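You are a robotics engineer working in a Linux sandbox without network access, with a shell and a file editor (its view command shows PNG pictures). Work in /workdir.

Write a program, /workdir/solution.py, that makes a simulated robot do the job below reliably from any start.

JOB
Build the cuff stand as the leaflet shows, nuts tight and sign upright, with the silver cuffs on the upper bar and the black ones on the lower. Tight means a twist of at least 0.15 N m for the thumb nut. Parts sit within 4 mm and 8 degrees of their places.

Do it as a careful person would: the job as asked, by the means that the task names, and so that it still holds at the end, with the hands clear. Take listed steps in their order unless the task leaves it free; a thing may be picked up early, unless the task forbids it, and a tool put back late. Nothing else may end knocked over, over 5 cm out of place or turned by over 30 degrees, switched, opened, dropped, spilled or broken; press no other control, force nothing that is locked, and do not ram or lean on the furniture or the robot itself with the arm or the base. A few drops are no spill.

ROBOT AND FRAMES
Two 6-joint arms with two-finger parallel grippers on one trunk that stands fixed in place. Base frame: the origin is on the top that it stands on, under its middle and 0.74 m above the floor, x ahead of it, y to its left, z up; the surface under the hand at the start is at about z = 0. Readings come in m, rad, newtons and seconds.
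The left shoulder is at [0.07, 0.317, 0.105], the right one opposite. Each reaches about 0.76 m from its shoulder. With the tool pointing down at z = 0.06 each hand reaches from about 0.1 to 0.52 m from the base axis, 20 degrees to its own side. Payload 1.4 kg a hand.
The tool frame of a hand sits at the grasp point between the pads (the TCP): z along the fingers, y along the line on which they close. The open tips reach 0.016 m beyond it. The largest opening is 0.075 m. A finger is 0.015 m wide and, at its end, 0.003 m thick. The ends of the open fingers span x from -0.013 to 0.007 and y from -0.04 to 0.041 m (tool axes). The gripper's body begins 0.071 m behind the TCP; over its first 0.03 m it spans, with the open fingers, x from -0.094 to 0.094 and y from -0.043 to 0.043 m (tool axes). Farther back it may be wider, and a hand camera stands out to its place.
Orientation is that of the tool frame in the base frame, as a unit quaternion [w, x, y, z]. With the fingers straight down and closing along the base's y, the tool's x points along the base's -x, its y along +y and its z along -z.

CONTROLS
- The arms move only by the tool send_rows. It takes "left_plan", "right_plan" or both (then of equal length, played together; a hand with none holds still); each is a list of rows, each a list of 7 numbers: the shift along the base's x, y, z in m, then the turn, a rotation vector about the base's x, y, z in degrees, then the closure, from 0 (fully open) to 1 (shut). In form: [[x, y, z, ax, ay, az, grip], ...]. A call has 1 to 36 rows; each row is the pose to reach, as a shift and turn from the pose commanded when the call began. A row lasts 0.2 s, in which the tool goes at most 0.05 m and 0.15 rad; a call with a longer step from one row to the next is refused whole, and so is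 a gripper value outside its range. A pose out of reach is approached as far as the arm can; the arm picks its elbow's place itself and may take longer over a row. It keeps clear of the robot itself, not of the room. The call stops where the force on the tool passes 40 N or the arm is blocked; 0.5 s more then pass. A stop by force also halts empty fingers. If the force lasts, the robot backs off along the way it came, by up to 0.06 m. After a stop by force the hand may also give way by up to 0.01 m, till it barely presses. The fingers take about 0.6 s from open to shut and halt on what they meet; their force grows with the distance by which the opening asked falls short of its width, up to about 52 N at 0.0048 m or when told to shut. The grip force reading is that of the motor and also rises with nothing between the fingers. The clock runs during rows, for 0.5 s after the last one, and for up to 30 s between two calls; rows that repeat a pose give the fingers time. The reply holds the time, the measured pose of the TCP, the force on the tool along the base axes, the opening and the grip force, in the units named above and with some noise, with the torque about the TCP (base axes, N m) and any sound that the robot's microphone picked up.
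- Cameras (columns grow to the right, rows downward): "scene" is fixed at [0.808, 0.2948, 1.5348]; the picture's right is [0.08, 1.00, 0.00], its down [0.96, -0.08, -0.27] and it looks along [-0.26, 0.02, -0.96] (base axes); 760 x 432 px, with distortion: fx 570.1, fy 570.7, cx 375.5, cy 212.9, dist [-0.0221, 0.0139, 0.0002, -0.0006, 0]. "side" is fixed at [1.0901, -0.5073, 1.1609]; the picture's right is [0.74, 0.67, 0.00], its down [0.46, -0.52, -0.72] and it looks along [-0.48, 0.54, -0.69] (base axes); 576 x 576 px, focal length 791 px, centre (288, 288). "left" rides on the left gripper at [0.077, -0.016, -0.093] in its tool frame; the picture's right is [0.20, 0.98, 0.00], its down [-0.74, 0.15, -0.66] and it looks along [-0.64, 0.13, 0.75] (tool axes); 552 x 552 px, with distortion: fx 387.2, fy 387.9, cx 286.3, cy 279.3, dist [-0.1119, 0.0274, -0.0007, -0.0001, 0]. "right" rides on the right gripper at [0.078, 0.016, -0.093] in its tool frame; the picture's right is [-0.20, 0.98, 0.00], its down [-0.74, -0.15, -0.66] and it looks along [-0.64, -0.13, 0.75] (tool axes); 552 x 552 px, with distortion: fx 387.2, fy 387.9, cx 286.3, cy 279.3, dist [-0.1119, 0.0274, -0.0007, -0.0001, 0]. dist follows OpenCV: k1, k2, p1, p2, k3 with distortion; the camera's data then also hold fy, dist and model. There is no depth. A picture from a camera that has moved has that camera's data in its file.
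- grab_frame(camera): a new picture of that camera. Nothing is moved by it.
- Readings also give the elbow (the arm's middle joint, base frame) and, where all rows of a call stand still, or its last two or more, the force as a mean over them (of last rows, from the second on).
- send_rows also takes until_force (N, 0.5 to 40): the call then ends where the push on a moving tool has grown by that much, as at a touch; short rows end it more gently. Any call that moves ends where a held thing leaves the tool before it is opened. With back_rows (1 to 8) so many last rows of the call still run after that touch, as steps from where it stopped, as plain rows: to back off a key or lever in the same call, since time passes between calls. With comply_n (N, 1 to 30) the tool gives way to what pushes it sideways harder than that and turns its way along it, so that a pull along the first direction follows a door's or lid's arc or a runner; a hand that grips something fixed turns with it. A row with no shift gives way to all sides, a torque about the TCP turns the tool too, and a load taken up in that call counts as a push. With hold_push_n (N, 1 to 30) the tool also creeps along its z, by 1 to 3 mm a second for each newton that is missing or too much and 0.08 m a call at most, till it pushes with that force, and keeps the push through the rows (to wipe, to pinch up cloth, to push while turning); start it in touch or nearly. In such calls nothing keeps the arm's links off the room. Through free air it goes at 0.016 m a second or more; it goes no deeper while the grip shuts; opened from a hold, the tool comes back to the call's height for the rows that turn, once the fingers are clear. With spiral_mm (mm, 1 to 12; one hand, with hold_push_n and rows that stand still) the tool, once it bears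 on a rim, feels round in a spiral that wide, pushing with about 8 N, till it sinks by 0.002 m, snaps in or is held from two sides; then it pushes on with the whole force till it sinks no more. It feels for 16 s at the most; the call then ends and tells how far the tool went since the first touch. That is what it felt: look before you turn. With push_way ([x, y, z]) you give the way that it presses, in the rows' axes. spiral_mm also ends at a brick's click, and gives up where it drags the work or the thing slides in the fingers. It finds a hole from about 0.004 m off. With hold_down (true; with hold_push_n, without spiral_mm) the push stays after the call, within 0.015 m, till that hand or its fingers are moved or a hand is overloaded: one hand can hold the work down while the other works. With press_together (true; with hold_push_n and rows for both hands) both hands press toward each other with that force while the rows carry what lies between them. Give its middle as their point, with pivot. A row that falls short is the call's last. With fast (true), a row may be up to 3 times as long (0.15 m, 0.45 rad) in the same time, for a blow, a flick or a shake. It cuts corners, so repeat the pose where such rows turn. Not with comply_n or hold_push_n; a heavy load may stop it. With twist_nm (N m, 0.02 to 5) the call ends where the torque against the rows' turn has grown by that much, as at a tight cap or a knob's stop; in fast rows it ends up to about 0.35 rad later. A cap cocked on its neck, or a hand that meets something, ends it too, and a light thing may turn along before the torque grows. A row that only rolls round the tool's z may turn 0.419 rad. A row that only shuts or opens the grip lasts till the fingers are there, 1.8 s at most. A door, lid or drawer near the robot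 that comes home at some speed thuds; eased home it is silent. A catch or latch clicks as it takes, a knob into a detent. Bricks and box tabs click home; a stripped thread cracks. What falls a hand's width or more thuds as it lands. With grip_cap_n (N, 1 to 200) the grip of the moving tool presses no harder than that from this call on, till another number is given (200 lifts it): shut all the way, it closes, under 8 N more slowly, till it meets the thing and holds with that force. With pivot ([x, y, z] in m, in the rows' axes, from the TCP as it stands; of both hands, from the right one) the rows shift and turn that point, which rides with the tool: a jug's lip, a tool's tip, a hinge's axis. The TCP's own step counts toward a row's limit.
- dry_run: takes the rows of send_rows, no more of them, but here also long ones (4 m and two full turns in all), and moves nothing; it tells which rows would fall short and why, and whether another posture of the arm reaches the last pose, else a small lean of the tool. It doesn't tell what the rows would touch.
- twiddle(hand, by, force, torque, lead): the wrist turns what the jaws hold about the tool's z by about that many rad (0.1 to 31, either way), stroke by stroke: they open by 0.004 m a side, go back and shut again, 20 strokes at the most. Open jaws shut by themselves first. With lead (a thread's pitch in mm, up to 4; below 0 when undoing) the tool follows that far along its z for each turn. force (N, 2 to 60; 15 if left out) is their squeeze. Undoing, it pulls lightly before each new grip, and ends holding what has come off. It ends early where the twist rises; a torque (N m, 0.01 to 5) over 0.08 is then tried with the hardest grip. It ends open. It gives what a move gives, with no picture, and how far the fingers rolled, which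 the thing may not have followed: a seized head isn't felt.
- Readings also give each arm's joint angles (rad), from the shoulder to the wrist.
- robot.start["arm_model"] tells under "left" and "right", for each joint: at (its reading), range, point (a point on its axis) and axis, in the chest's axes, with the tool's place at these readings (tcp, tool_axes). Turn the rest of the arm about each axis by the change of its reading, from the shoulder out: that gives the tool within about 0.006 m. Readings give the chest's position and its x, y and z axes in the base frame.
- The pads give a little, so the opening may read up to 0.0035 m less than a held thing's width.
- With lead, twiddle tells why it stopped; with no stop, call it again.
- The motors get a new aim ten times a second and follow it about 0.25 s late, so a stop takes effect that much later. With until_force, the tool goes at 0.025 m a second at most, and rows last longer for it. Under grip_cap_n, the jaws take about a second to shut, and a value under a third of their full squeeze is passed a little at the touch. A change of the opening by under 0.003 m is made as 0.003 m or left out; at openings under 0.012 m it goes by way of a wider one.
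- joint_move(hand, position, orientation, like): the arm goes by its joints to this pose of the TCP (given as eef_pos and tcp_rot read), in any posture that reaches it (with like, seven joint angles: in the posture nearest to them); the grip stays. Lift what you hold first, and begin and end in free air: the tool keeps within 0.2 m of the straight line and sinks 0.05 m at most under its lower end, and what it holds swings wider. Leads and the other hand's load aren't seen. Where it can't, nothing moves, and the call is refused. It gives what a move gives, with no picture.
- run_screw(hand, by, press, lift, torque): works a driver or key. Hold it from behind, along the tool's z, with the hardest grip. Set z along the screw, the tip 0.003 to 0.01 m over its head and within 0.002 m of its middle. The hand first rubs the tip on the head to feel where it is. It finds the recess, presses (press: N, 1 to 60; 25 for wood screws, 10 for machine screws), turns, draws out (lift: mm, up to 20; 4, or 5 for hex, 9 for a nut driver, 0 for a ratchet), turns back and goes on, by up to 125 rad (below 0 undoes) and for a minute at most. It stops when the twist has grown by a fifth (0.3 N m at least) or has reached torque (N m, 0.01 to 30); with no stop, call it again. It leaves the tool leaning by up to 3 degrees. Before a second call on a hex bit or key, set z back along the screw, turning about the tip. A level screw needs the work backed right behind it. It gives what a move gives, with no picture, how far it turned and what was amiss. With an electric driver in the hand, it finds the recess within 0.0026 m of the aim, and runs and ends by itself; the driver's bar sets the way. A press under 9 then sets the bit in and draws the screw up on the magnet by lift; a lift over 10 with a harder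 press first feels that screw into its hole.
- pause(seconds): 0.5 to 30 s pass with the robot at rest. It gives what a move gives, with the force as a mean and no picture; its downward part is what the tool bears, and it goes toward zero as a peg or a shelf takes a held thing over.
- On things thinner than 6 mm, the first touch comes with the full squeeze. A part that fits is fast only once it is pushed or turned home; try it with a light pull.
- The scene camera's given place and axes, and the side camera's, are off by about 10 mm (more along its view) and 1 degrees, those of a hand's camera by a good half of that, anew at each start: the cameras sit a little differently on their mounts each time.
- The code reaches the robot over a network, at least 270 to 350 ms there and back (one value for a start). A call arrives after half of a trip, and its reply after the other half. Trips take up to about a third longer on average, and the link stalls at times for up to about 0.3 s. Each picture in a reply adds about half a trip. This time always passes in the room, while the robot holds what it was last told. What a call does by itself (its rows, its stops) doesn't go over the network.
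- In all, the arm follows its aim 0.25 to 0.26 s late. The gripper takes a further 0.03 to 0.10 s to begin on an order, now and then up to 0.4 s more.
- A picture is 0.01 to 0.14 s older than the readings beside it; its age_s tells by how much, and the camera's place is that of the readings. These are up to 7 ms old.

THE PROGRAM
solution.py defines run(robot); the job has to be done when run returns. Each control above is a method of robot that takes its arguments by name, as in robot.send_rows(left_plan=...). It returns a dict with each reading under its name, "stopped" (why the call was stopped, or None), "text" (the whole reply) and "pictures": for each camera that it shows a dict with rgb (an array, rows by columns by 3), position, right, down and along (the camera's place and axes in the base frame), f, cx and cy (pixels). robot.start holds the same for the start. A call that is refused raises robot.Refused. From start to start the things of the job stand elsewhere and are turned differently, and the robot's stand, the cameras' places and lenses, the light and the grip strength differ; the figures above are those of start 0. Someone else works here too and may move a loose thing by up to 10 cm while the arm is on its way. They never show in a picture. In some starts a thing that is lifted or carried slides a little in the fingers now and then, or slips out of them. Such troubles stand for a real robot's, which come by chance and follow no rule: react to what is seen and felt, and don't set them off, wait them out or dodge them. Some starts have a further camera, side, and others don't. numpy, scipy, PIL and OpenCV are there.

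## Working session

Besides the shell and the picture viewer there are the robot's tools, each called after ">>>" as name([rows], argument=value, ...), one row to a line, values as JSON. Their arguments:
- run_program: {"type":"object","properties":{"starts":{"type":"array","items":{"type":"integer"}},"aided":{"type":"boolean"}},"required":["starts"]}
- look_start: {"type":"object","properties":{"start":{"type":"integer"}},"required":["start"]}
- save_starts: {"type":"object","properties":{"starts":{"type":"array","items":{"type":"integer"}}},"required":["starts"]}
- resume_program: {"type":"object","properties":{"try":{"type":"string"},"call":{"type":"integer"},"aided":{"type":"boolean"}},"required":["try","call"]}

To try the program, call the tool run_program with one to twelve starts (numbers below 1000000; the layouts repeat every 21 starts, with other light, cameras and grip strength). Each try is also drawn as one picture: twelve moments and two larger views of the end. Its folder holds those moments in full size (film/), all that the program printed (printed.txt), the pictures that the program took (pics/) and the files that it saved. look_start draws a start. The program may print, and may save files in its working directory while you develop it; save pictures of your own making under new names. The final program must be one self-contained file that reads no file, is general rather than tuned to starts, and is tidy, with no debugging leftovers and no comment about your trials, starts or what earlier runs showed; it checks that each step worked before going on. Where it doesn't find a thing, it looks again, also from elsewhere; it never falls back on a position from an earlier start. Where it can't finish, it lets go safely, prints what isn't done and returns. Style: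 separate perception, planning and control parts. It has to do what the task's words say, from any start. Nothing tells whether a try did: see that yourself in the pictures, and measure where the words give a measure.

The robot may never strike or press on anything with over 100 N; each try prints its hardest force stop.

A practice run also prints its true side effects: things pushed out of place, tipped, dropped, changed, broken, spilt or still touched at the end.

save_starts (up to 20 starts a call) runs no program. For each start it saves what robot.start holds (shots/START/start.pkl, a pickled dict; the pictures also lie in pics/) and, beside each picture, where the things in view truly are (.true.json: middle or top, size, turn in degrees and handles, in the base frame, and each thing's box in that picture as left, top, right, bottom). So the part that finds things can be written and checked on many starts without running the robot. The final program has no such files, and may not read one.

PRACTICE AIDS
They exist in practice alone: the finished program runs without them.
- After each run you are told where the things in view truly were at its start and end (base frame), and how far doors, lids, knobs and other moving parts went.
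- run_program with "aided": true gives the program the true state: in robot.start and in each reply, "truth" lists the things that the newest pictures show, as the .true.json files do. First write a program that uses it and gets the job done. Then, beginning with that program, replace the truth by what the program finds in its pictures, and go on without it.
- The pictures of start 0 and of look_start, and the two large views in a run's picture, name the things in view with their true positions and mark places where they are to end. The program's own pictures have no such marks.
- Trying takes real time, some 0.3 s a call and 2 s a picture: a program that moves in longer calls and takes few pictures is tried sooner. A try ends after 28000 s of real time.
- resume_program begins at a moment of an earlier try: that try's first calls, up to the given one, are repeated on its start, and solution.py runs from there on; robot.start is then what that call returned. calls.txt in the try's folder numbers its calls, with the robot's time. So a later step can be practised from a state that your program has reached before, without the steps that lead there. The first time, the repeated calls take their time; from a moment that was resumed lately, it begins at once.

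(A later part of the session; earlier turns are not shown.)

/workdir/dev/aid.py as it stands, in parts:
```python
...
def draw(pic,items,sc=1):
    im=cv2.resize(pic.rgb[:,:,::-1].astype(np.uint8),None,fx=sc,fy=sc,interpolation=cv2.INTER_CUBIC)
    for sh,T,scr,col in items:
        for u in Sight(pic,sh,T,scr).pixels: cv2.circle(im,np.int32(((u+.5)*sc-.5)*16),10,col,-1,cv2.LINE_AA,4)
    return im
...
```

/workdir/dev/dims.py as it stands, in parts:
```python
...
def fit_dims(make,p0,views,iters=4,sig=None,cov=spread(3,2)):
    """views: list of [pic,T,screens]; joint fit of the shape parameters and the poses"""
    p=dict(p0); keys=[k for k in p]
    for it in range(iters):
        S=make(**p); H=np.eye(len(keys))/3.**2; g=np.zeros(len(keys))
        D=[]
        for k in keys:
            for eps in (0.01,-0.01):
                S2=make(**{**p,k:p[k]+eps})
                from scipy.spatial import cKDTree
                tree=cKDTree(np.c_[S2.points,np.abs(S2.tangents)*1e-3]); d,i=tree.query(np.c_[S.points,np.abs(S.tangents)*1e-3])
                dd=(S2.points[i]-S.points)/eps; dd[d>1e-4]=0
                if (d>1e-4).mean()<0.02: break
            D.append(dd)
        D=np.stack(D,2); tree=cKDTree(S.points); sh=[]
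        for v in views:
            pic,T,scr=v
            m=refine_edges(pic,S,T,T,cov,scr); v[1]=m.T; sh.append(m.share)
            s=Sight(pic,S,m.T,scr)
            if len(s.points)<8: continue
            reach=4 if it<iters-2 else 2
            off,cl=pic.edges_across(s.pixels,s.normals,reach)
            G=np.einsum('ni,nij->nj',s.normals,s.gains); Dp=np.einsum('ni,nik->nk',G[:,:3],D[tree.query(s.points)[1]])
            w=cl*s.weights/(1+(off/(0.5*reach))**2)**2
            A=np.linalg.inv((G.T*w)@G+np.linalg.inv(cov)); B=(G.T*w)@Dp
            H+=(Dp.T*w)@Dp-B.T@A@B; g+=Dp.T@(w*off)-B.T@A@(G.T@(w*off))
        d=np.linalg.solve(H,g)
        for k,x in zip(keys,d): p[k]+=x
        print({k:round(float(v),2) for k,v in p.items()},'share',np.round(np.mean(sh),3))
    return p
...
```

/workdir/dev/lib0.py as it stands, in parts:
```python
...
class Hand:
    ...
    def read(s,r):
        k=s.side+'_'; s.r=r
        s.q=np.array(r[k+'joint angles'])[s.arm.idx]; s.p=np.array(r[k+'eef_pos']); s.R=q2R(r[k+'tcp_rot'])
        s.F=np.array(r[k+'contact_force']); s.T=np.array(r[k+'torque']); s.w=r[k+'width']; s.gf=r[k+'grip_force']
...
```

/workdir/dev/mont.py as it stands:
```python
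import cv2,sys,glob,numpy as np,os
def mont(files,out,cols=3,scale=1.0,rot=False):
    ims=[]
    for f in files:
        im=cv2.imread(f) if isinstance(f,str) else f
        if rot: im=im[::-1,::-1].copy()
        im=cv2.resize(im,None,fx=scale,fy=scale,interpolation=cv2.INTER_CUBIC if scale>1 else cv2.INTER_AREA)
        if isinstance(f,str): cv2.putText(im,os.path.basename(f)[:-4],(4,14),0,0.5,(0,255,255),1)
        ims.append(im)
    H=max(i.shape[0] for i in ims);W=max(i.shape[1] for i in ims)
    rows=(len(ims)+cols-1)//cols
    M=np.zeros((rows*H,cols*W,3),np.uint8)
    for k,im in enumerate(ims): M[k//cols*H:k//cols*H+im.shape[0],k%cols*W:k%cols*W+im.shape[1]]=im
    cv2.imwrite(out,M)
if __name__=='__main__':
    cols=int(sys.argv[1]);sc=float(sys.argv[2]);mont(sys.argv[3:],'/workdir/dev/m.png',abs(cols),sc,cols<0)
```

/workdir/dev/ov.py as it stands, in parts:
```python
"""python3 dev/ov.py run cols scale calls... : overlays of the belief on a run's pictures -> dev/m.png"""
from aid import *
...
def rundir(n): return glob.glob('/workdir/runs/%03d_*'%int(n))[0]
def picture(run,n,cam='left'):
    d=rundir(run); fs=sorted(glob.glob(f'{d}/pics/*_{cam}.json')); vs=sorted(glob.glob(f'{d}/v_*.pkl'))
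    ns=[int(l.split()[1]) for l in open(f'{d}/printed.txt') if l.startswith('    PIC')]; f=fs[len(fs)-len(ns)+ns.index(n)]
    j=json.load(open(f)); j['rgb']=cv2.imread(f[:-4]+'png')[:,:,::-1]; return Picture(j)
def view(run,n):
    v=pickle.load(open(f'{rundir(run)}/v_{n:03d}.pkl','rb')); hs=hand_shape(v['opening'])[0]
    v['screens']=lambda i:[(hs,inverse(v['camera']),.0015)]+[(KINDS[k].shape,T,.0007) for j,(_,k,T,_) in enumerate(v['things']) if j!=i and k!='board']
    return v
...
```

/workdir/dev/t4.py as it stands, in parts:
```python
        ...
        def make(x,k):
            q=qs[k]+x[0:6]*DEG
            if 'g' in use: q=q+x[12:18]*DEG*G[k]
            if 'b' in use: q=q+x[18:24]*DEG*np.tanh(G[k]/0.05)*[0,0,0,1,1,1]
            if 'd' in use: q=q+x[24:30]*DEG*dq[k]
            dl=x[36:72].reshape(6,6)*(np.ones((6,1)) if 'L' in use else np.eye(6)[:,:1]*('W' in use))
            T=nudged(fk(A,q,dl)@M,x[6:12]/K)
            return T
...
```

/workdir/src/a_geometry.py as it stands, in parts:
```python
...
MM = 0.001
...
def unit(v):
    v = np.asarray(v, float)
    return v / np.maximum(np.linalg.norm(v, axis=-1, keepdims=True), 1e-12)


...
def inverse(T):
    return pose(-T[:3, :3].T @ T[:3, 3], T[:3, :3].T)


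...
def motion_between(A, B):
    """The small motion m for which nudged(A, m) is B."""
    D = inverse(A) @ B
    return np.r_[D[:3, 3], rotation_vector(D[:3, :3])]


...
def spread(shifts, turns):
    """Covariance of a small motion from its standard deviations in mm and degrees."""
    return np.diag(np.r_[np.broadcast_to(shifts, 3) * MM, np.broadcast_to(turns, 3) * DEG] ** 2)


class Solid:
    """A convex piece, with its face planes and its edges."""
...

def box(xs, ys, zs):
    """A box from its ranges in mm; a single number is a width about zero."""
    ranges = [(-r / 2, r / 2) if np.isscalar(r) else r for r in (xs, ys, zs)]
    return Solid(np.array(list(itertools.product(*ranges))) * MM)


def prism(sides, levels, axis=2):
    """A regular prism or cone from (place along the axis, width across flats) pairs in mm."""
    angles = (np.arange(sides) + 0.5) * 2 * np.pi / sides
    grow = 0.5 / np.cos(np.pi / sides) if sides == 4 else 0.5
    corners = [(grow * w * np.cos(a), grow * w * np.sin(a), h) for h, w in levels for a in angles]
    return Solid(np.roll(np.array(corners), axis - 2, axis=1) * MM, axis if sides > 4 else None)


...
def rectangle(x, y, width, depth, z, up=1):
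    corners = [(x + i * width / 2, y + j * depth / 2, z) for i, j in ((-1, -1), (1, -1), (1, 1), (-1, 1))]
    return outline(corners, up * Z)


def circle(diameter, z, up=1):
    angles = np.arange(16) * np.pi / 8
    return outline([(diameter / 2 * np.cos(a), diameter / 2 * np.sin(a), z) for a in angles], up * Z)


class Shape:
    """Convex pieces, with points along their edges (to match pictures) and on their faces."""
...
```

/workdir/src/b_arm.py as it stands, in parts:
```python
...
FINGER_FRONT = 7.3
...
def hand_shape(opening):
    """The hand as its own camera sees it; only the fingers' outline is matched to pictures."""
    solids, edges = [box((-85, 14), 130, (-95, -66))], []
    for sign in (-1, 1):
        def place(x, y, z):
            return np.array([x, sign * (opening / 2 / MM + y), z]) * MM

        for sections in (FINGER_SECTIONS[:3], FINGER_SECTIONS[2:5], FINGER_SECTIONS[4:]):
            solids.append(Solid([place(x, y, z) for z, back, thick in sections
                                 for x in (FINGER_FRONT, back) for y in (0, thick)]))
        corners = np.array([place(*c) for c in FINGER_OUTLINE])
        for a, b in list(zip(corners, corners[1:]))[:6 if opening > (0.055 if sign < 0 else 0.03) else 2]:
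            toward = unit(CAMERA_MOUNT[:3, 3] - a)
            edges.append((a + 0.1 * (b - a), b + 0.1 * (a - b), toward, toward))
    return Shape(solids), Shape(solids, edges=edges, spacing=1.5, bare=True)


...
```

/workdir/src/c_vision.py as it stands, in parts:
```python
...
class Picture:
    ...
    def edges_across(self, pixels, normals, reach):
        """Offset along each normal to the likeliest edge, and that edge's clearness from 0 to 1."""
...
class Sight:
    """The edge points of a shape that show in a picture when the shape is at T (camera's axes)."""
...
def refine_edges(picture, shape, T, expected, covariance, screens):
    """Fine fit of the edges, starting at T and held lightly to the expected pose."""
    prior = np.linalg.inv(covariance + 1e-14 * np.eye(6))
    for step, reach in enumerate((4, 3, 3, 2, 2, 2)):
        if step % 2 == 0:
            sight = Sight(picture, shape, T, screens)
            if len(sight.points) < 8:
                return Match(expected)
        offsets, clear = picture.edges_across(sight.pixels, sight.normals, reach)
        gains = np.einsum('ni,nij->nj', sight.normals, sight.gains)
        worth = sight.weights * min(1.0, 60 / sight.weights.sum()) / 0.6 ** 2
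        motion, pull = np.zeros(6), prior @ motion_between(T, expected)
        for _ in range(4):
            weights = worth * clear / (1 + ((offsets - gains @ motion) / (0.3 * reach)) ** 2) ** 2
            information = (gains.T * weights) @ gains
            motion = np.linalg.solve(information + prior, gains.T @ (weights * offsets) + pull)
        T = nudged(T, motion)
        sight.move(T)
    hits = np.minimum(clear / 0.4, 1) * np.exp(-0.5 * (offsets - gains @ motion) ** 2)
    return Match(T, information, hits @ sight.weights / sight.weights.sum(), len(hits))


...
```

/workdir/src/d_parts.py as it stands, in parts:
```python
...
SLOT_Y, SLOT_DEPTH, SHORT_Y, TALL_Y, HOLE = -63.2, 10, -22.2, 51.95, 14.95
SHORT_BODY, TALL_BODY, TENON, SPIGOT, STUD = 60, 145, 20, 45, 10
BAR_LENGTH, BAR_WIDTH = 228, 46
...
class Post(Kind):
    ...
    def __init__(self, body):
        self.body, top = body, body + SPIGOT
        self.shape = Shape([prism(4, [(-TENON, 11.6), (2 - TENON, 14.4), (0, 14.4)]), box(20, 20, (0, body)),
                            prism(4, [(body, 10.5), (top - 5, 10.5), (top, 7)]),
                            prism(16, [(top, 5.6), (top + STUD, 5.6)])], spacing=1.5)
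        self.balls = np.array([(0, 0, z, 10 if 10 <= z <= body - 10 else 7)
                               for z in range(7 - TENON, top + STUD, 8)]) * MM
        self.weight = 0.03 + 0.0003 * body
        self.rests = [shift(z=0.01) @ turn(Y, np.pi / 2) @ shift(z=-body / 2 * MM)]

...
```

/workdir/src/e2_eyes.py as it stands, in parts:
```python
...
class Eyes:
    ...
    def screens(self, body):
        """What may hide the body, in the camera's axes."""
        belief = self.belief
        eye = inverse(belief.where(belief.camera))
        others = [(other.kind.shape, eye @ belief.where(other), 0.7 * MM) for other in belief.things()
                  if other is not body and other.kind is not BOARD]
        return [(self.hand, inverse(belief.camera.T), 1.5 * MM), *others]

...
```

View /workdir/dev/m.png

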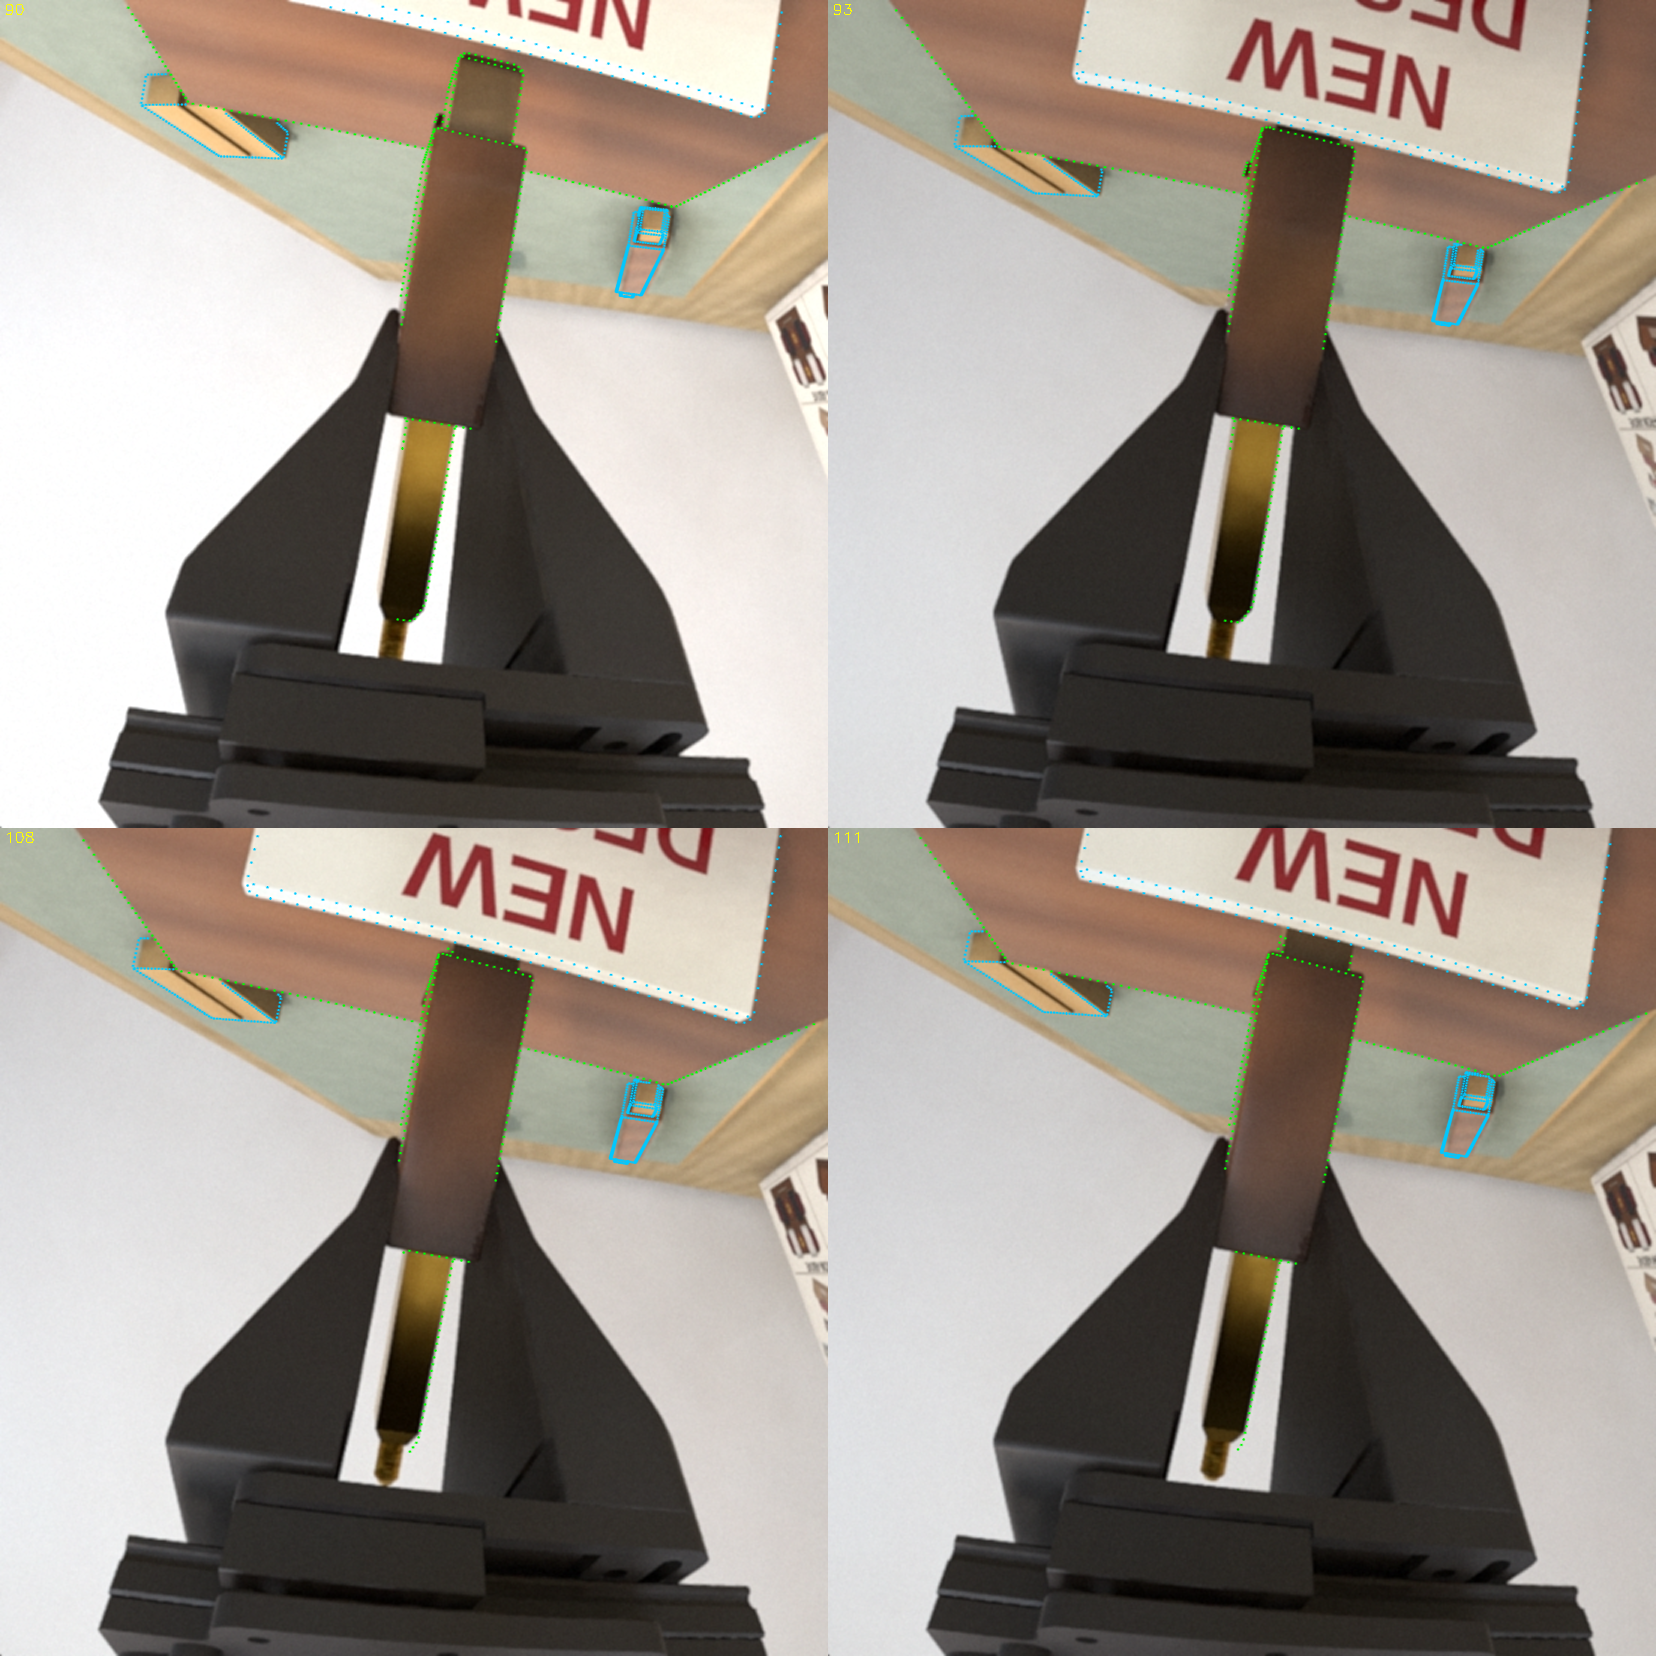

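```bash
cd /workdir; cat > dev/fit.py <<'E'
from ov import *
from scipy.spatial import cKDTree
def fit_dims(make,p0,views,iters=4,cov=spread(2,2)):
    p=dict(p0); keys=list(p)
    for it in range(iters):
        S=make(**p); H=np.eye(len(keys))/3.**2; g=np.zeros(len(keys)); D=[]
        for k in keys:
            for eps in (0.01,-0.01):
                S2=make(**{**p,k:p[k]+eps})
                d,i=cKDTree(np.c_[S2.points,np.abs(S2.tangents)*1e-3]).query(np.c_[S.points,np.abs(S.tangents)*1e-3])
                dd=(S2.points[i]-S.points)/eps; dd[d>1e-4]=0
                if (d>1e-4).mean()<0.02: break
            D.append(dd)
        D=np.stack(D,2); tree=cKDTree(S.points); sh=[]
        for v in views:
            pic,T,scr,T0=v
            m=refine_edges(pic,S,T,T0,cov,scr); v[1]=m.T; sh.append(m.share)
            s=Sight(pic,S,m.T,scr)
            if len(s.points)<8: continue
            reach=4 if it<iters-2 else 2
            off,cl=pic.edges_across(s.pixels,s.normals,reach)
            G=np.einsum('ni,nij->nj',s.normals,s.gains); Dp=np.einsum('ni,nik->nk',G[:,:3],D[tree.query(s.points)[1]])
            w=cl*s.weights/(1+(off/(0.5*reach))**2)**2
            A=np.linalg.inv((G.T*w)@G+np.linalg.inv(cov)); B=(G.T*w)@Dp
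            H+=(Dp.T*w)@Dp-B.T@A@B; g+=Dp.T@(w*off)-B.T@A@(G.T@(w*off))
        for k,x in zip(keys,np.linalg.solve(H,g)): p[k]+=x
        print({k:round(float(v),2) for k,v in p.items()},'share',np.round(np.mean(sh),3))
    return p
def views(run,kind,calls=None,near=.3):
    V=[]
    for f in sorted(glob.glob(rundir(run)+'/v_*.pkl')):
        n=int(f[-7:-4])
        if calls and n not in calls: continue
        v=view(run,n); pic=None
        for i,(_,k,T,r) in enumerate(v['things']):
            if k==kind and r and np.linalg.norm(T[:3,3])<near: pic=pic or picture(run,n); V.append([pic,T,v['screens'](i),T])
    return V
def crops(V,S,sc=3,cols=3,size=560):
    ims=[]
    for pic,T,scr,_ in V:
        im=draw(pic,[(S,T,scr,(0,255,0))],sc); u=Sight(pic,S,T,scr).pixels; c=np.int32(np.clip((u.min(0)+u.max(0))/2*sc-size/2,0,552*sc-size)); ims.append(im[c[1]:c[1]+size,c[0]:c[0]+size])
    mont(ims,'/workdir/dev/m.png',cols)
E
cat > /tmp/d.py <<'E'
import sys; sys.path[:0]=['/workdir/dev']
from fit import *
def post(ten,tw,te,ch,body,sw,se,tap,top,stw):
    return Shape([prism(4,[(-ten,te),(ch-ten,tw),(0,tw)]),box(20,20,(0,body)),prism(4,[(body,sw),(top-tap,sw),(top,se)]),prism(16,[(top,stw),(135-ten,stw)])],spacing=1.5)
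V=views(18,'short',range(1,94)); print(len(V))
p=fit_dims(post,dict(ten=20,tw=14.4,te=11.6,ch=2,body=60,sw=10.5,se=7,tap=5,top=105,stw=5.6),V,6)
crops(V[:4],post(**p),3,2,820)
E
python3 /tmp/d.py
```

```text
9
{'ten': 19.89, 'tw': 14.25, 'te': 11.59, 'ch': 2.46, 'body': 60.15, 'sw': 10.21, 'se': 6.8, 'tap': 4.3, 'top': 105.05, 'stw': 5.13} share 0.729
{'ten': 19.77, 'tw': 14.21, 'te': 11.57, 'ch': 2.72, 'body': 60.22, 'sw': 10.15, 'se': 6.32, 'tap': 4.35, 'top': 105.48, 'stw': 4.93} share 0.778
{'ten': 19.7, 'tw': 14.2, 'te': 11.56, 'ch': 2.77, 'body': 60.32, 'sw': 10.15, 'se': 5.63, 'tap': 4.74, 'top': 106.13, 'stw': 4.84} share 0.79
{'ten': 19.63, 'tw': 14.2, 'te': 11.58, 'ch': 2.77, 'body': 60.32, 'sw': 10.15, 'se': 5.17, 'tap': 4.91, 'top': 106.47, 'stw': 4.71} share 0.792
{'ten': 19.57, 'tw': 14.21, 'te': 11.59, 'ch': 2.77, 'body': 60.37, 'sw': 10.23, 'se': 5.06, 'tap': 5.06, 'top': 106.74, 'stw': 4.67} share 0.793
{'ten': 19.51, 'tw': 14.22, 'te': 11.62, 'ch': 2.76, 'body': 60.39, 'sw': 10.25, 'se': 5.05, 'tap': 5.04, 'top': 106.83, 'stw': 4.62} share 0.793
```

View /workdir/dev/m.png

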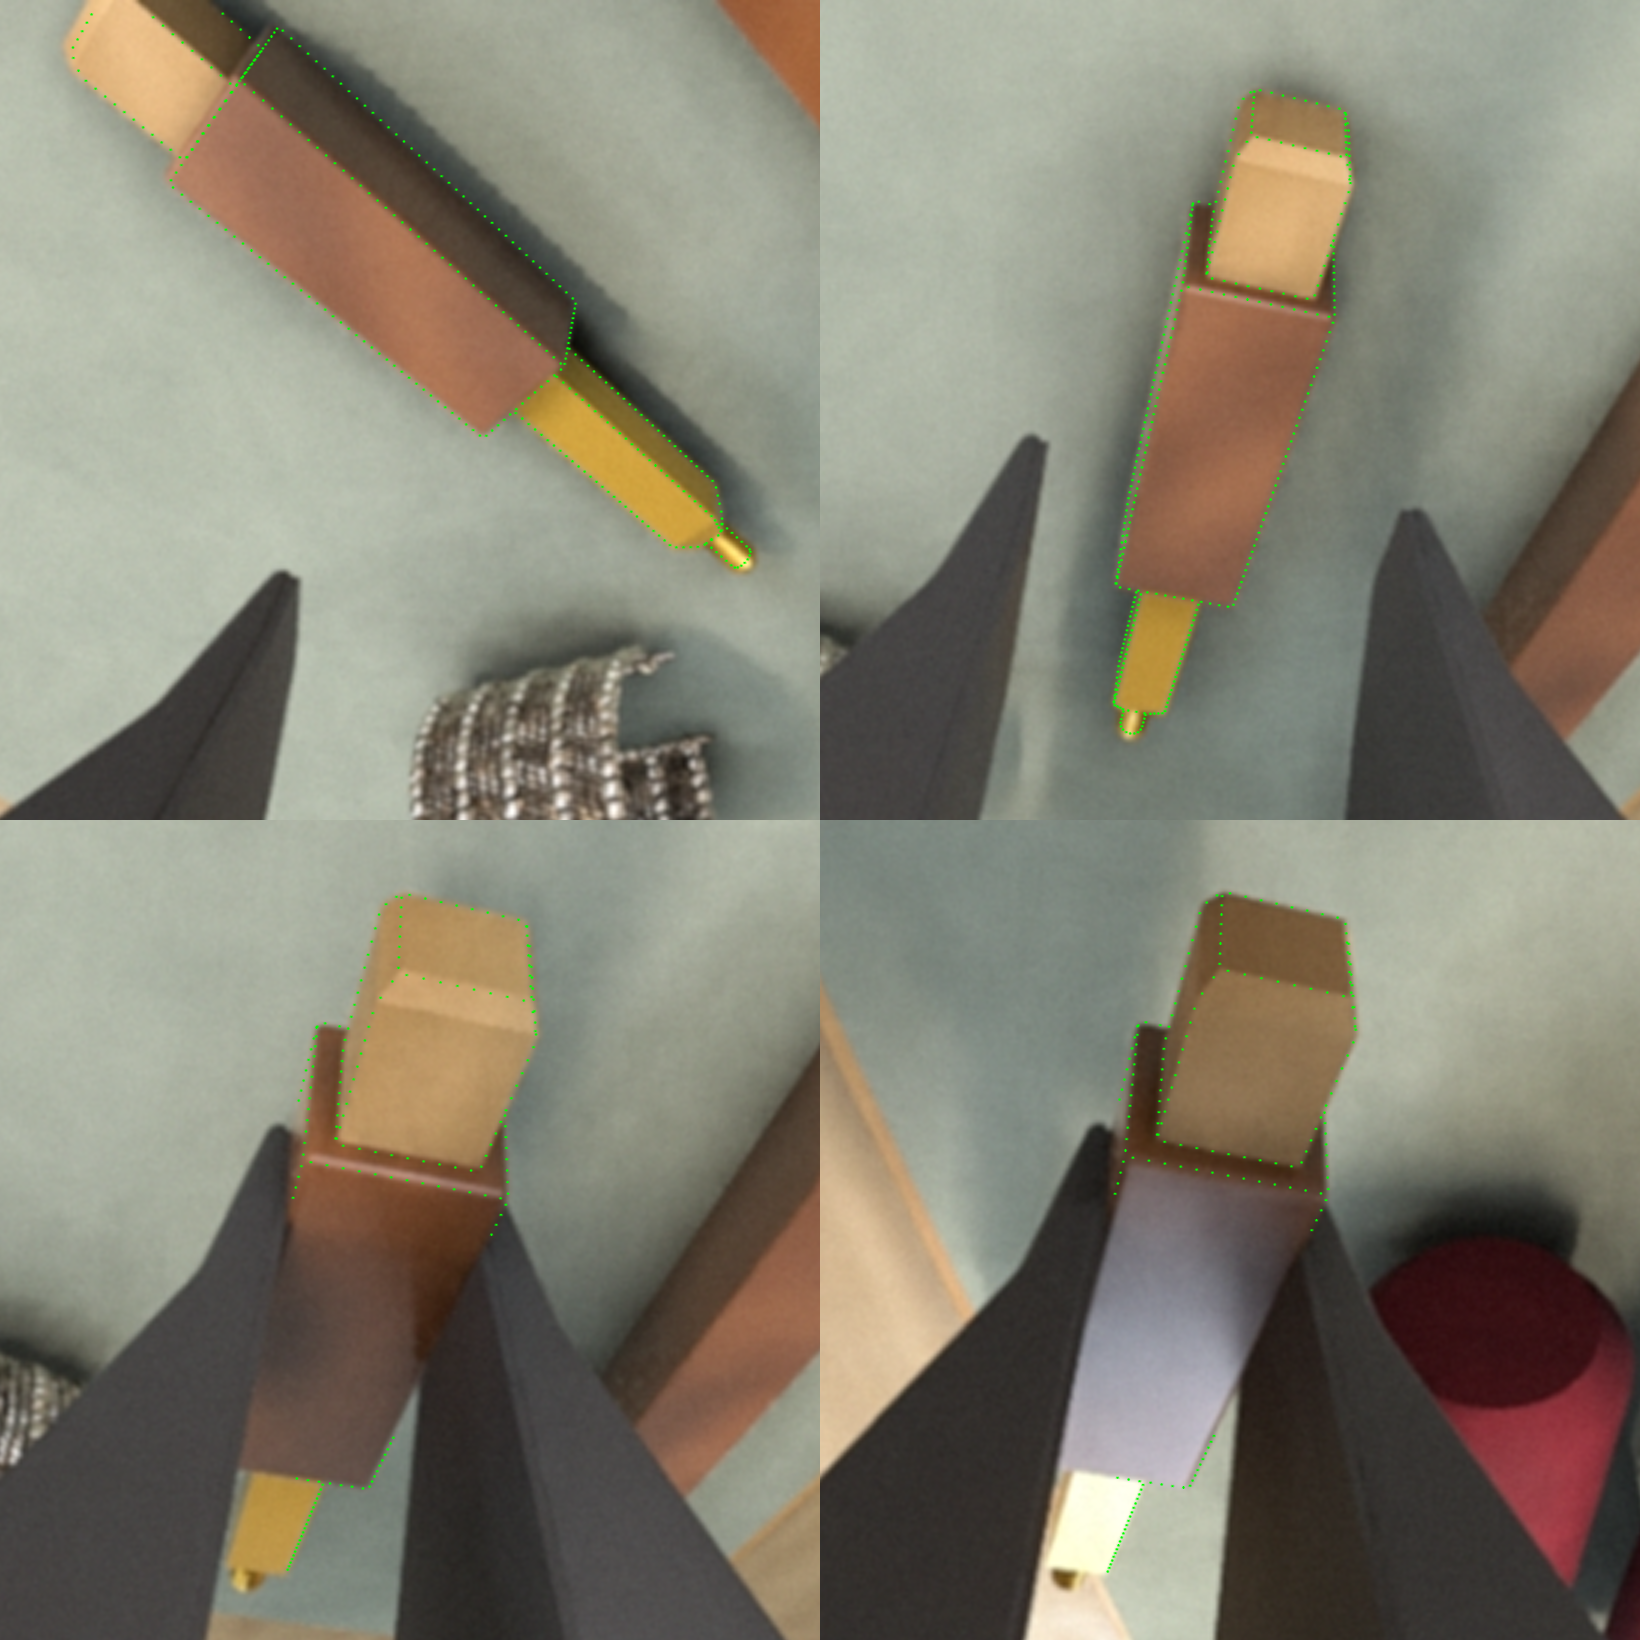

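```bash
cd /workdir; python3 - <<'E'
s=open('src/a_geometry.py').read()
old=s[s.index("def box("):s.index("def prism(")]
new='''def box(xs, ys, zs, rounding=0.0):
    """A box from its ranges in mm; a single number is a width about zero."""
    ranges = [(-r / 2, r / 2) if np.isscalar(r) else r for r in (xs, ys, zs)]
    corners = np.array(list(itertools.product(*ranges)), float)
    if rounding:
        signs = np.array(list(itertools.product((-1, 1), repeat=3)))
        insets = [order for inset in ((0, 0.732, 0.732), (0.268, 0.268, 0.732)) for order in itertools.permutations(inset)]
        corners = np.vstack([corners - rounding * signs * inset for inset in sorted(set(insets))])
    return Solid(corners * MM)


'''
s=s.replace(old,new); open('src/a_geometry.py','w').write(s)
s=open('src/b_arm.py').read()
s=s.replace("for x in (FINGER_FRONT, back) for y in (0, thick)]))","for x in (FINGER_FRONT, back) for y in (max(-0.06 * z, 0), thick)]))").replace("box((-85, 14), 130, (-95, -66))","box((-85, 14), 130, (-95, -61))")
open('src/b_arm.py','w').write(s)
s=open('src/e2_eyes.py').read()
s=s.replace("inverse(belief.camera.T), 1.5 * MM)","inverse(belief.camera.T), 0.8 * MM)"); open('src/e2_eyes.py','w').write(s)
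s=open('dev/ov.py').read()
s=s.replace("inverse(v['camera']),.0015)","inverse(v['camera']),.0008)"); open('dev/ov.py','w').write(s)
E
cat > /tmp/d.py <<'E'
import sys; sys.path[:0]=['/workdir/dev']
from fit import *
B=[60]
def post(r,bw,ten,tw,te,ch,sw,se,tap,top,stw,st):
    body=B[0]; top=top+body
    return Shape([prism(4,[(-ten,te),(ch-ten,tw),(0,tw)]),box(bw,bw,(0,body),r),prism(4,[(body,sw),(top-tap,sw),(top,se)]),prism(16,[(top,stw),(body+st-1.2,stw),(body+st,stw-2)])],spacing=1.5)
V=views(18,'short',range(1,94)); print(len(V))
p=fit_dims(post,dict(r=1,bw=20,ten=20,tw=14.2,te=11.5,ch=2.8,sw=10.2,se=5,tap=5,top=46,stw=5,st=55),V,6)
for v in V: print(motion_between(v[3],v[1])*K, (v[1]-v[3])[:3,3]@unit(v[1][:3,3])*1000)
crops(V[1:3]+V[5:7],post(**p),2.5,2,820)
E
python3 /tmp/d.py
```

```text
9
{'r': 1.12, 'bw': 20.03, 'ten': 19.34, 'tw': 14.19, 'te': 11.64, 'ch': 2.84, 'sw': 10.02, 'se': 4.55, 'tap': 5.39, 'top': 46.02, 'stw': 4.8, 'st': 55.35} share 0.735
{'r': 1.14, 'bw': 20.03, 'ten': 19.14, 'tw': 14.15, 'te': 11.59, 'ch': 2.86, 'sw': 9.99, 'se': 4.59, 'tap': 5.29, 'top': 45.96, 'stw': 4.66, 'st': 55.96} share 0.777
{'r': 1.18, 'bw': 20.04, 'ten': 19.1, 'tw': 14.14, 'te': 11.56, 'ch': 2.87, 'sw': 9.98, 'se': 4.55, 'tap': 5.37, 'top': 46.07, 'stw': 4.57, 'st': 56.18} share 0.783
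{'r': 1.21, 'bw': 20.04, 'ten': 19.08, 'tw': 14.13, 'te': 11.53, 'ch': 2.87, 'sw': 9.98, 'se': 4.52, 'tap': 5.4, 'top': 46.07, 'stw': 4.52, 'st': 56.21} share 0.785
{'r': 1.1, 'bw': 20.0, 'ten': 19.06, 'tw': 14.11, 'te': 11.5, 'ch': 2.85, 'sw': 10.08, 'se': 4.55, 'tap': 5.54, 'top': 46.21, 'stw': 4.55, 'st': 56.35} share 0.784
{'r': 1.06, 'bw': 19.98, 'ten': 19.05, 'tw': 14.11, 'te': 11.49, 'ch': 2.84, 'sw': 10.1, 'se': 4.59, 'tap': 5.58, 'top': 46.2, 'stw': 4.52, 'st': 56.31} share 0.786
[-0.95 -1.71 -0.08  0.06 -0.08  0.23] -1.9563797536429604
[-0.01 -0.73 -1.13  0.79  0.    0.16] -1.227780892777004
[ 0.19 -0.99 -1.52  0.41  0.02 -0.41] -1.7577385014672717
[ 0.24 -1.24 -1.71  0.25  0.01 -0.21] -2.069557145934297
[ 0.17 -1.11 -1.47  0.38  0.06  0.26] -1.745123099377544
[-0.04 -0.54  0.22  0.63  0.12  0.27] -0.5787500285475721
[ 0.28 -1.96 -0.01  1.26  0.11  0.06] -1.8373308722260806
[ 0.18 -1.6  -0.01  0.2  -0.04 -0.01] -1.4731586319833438
[ 0.08 -0.97  0.06  0.36 -0.02 -0.07] -0.9160967798899419
```

View /workdir/dev/m.png

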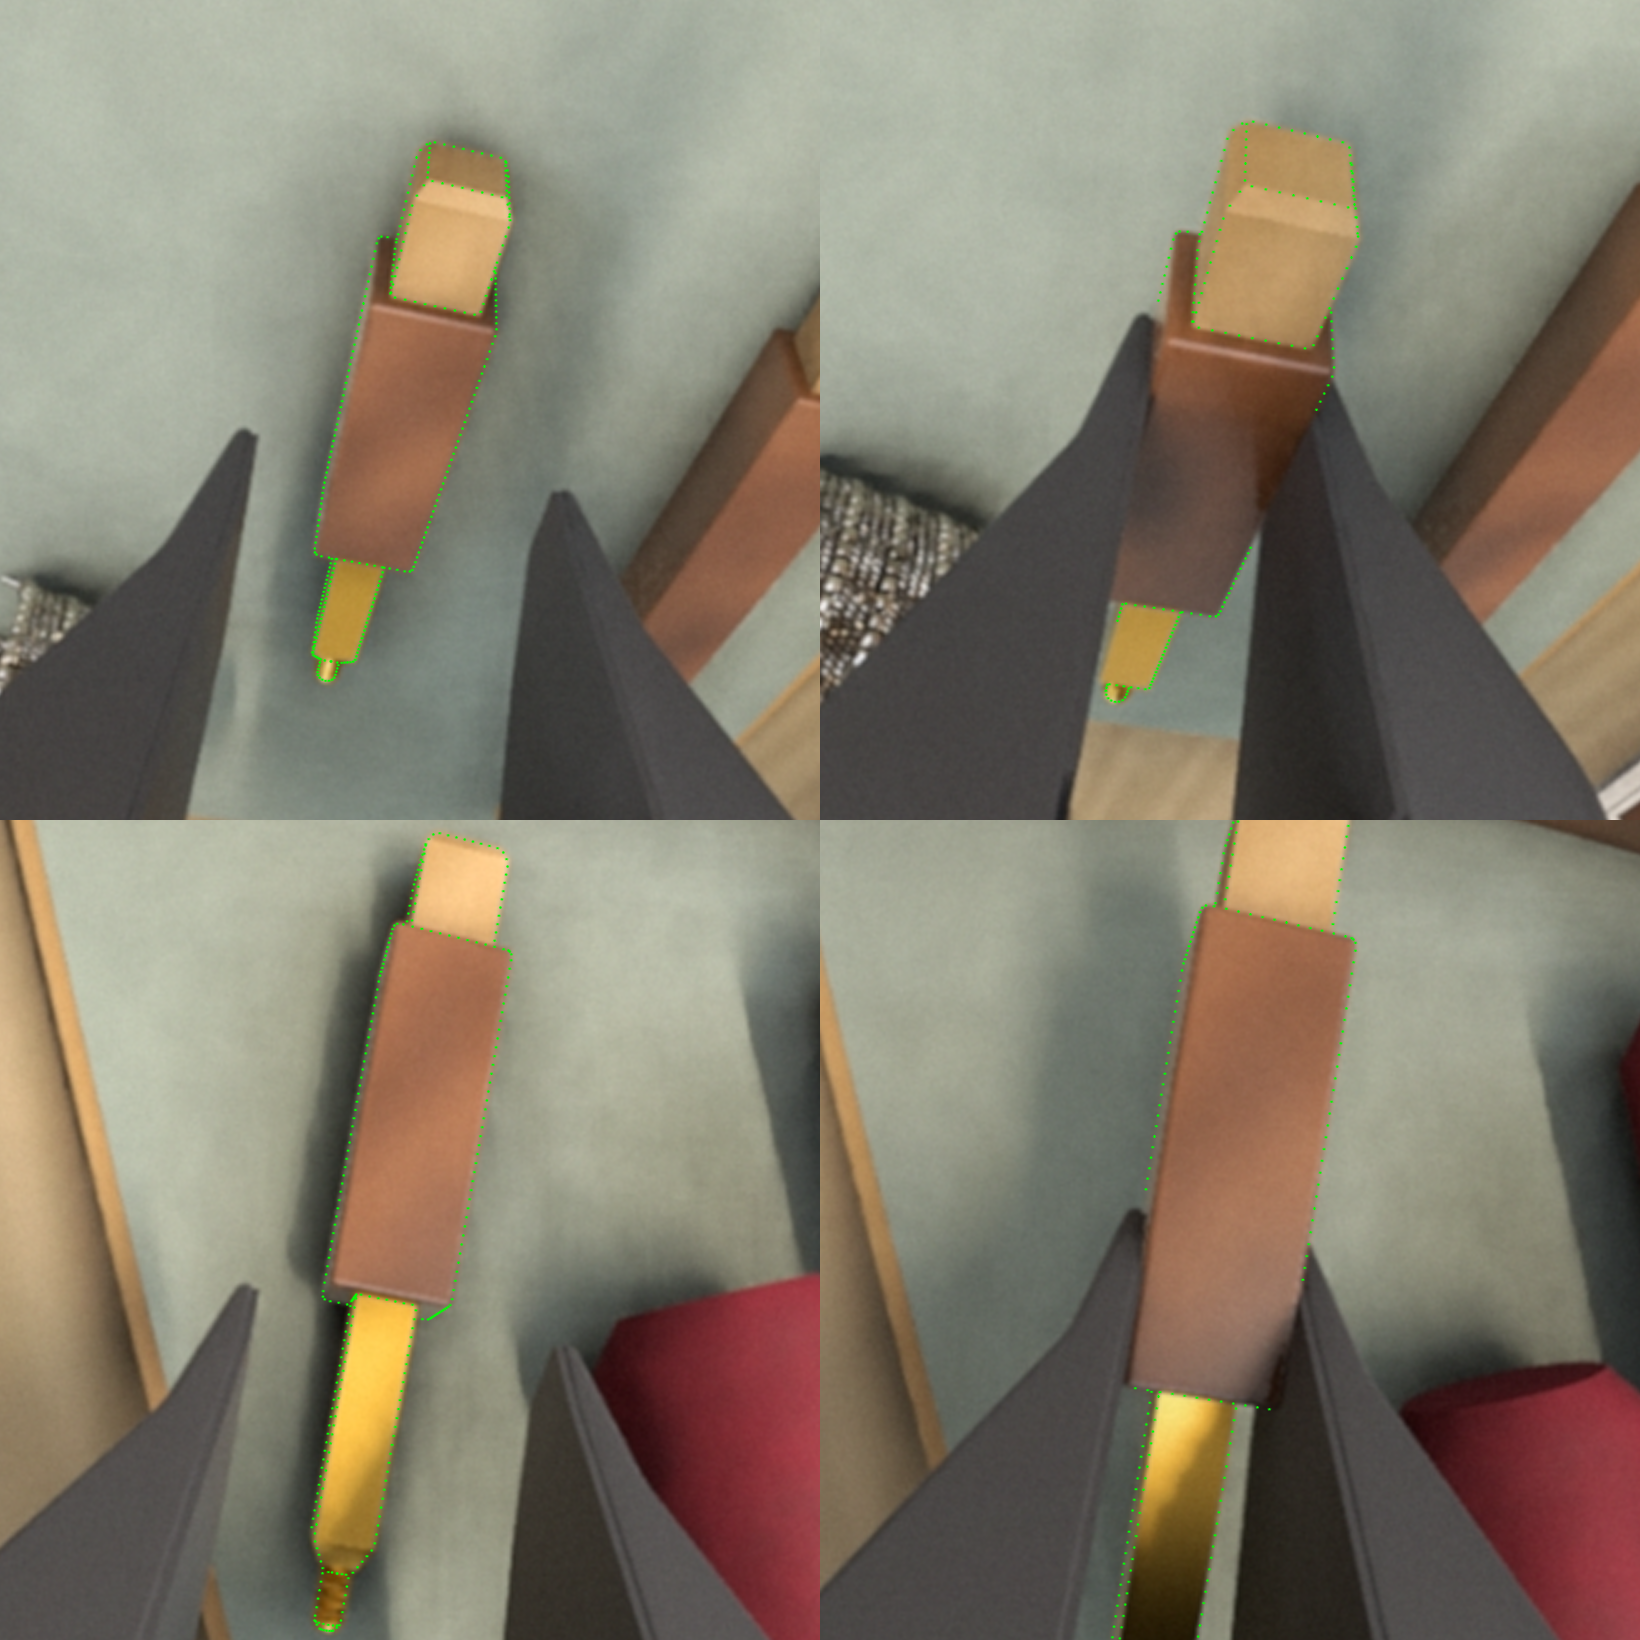

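```bash
cd /workdir; python3 - <<'E'
s=open('src/d_parts.py').read()
s=s.replace("TENON, SPIGOT, STUD = 60, 145, 20, 45, 10","TENON, SPIGOT, STUD = 60, 145, 19, 46, 10")
a=s.index("        self.shape = Shape([prism(4, [(-TENON"); b=s.index("        self.balls = np.array([(0, 0, z, 10")
s=s[:a]+'''        self.shape = Shape([prism(4, [(-TENON, 11.5), (2.85 - TENON, 14.1), (0, 14.1)]), box(20, 20, (0, body), 1.05),
                            prism(4, [(body, 10.05), (top - 5.5, 10.05), (top, 4.6)]),
                            prism(16, [(top, 4.6), (top + STUD - 1, 4.6), (top + STUD + 0.2, 2.6)])], spacing=1.5)
'''+s[b:]
open('src/d_parts.py','w').write(s)
E
cat > /tmp/d.py <<'E'
import sys; sys.path[:0]=['/workdir/dev']
from fit import *
def bar(bl,bw,bh,r,d,e,c,h):
    return Shape([box(bl,bw,bh,r), prism(48, [(-114, e), (c-114, d), (114-c, d), (114, e)], 0)],rectangle(0,0,h,h,bh/2)+rectangle(0,0,h,h,-bh/2,-1))
V=views(18,'bar'); print(len(V))
p=fit_dims(bar,dict(bl=33,bw=46,bh=46,r=1.5,d=45,e=37,c=6,h=11.5),V,6); S=bar(**p)
crops(V,S,2,2,820); a=cv2.imread('/workdir/dev/m.png')
def sign(w,h,t,r): return Shape([box(w,t,h,r)])
V=views(18,'sign'); print(len(V)); p=fit_dims(sign,dict(w=80,h=45,t=3,r=.5),V,5)
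def nut(d,h,b,c): return Shape([prism(24,[(-h/2,d-2*c),(c-h/2,d),(h/2-c,d),(h/2,d-2*c)])],circle(b,h/2)+circle(b,-h/2,-1),1.5)
V=views(18,'nut'); print(len(V)); p=fit_dims(nut,dict(d=24,h=12,b=6.8,c=.3),V,5)
crops(V,nut(**p),8,2,820); cv2.imwrite('/workdir/dev/m.png',np.vstack([a,cv2.imread('/workdir/dev/m.png')[160:660]]))
E
python3 /tmp/d.py
```

```text
2
{'bl': 33.8, 'bw': 46.12, 'bh': 46.02, 'r': 1.45, 'd': 44.97, 'e': 34.13, 'c': 6.74, 'h': 11.35} share 0.817
{'bl': 33.87, 'bw': 46.14, 'bh': 45.67, 'r': 1.34, 'd': 44.96, 'e': 32.72, 'c': 7.24, 'h': 11.31} share 0.9
{'bl': 33.9, 'bw': 46.18, 'bh': 45.56, 'r': 1.31, 'd': 44.97, 'e': 32.61, 'c': 7.4, 'h': 11.32} share 0.904
{'bl': 33.93, 'bw': 46.2, 'bh': 45.56, 'r': 1.33, 'd': 44.97, 'e': 32.6, 'c': 7.53, 'h': 11.32} share 0.904
{'bl': 33.97, 'bw': 46.27, 'bh': 45.55, 'r': 1.36, 'd': 45.0, 'e': 32.81, 'c': 7.73, 'h': 11.34} share 0.909
{'bl': 33.99, 'bw': 46.3, 'bh': 45.56, 'r': 1.38, 'd': 45.01, 'e': 32.91, 'c': 7.83, 'h': 11.34} share 0.911
7
{'w': 80.04, 'h': 45.44, 't': 3.09, 'r': 0.85} share 0.921
{'w': 80.09, 'h': 45.45, 't': 3.1, 'r': 0.89} share 0.929
{'w': 80.09, 'h': 45.45, 't': 3.1, 'r': 0.91} share 0.931
{'w': 80.1, 'h': 45.41, 't': 3.11, 'r': 0.91} share 0.931
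{'w': 80.1, 'h': 45.38, 't': 3.11, 'r': 0.9} share 0.93
2
{'d': 23.64, 'h': 12.26, 'b': 6.55, 'c': -0.03} share 0.87
{'d': 23.68, 'h': 12.4, 'b': 6.55, 'c': 0.03} share 0.929
{'d': 23.6, 'h': 12.36, 'b': 6.54, 'c': -0.04} share 0.927
{'d': 23.71, 'h': 12.33, 'b': 6.56, 'c': 0.01} share 0.927
{'d': 23.72, 'h': 12.29, 'b': 6.57, 'c': -0.02} share 0.928
```

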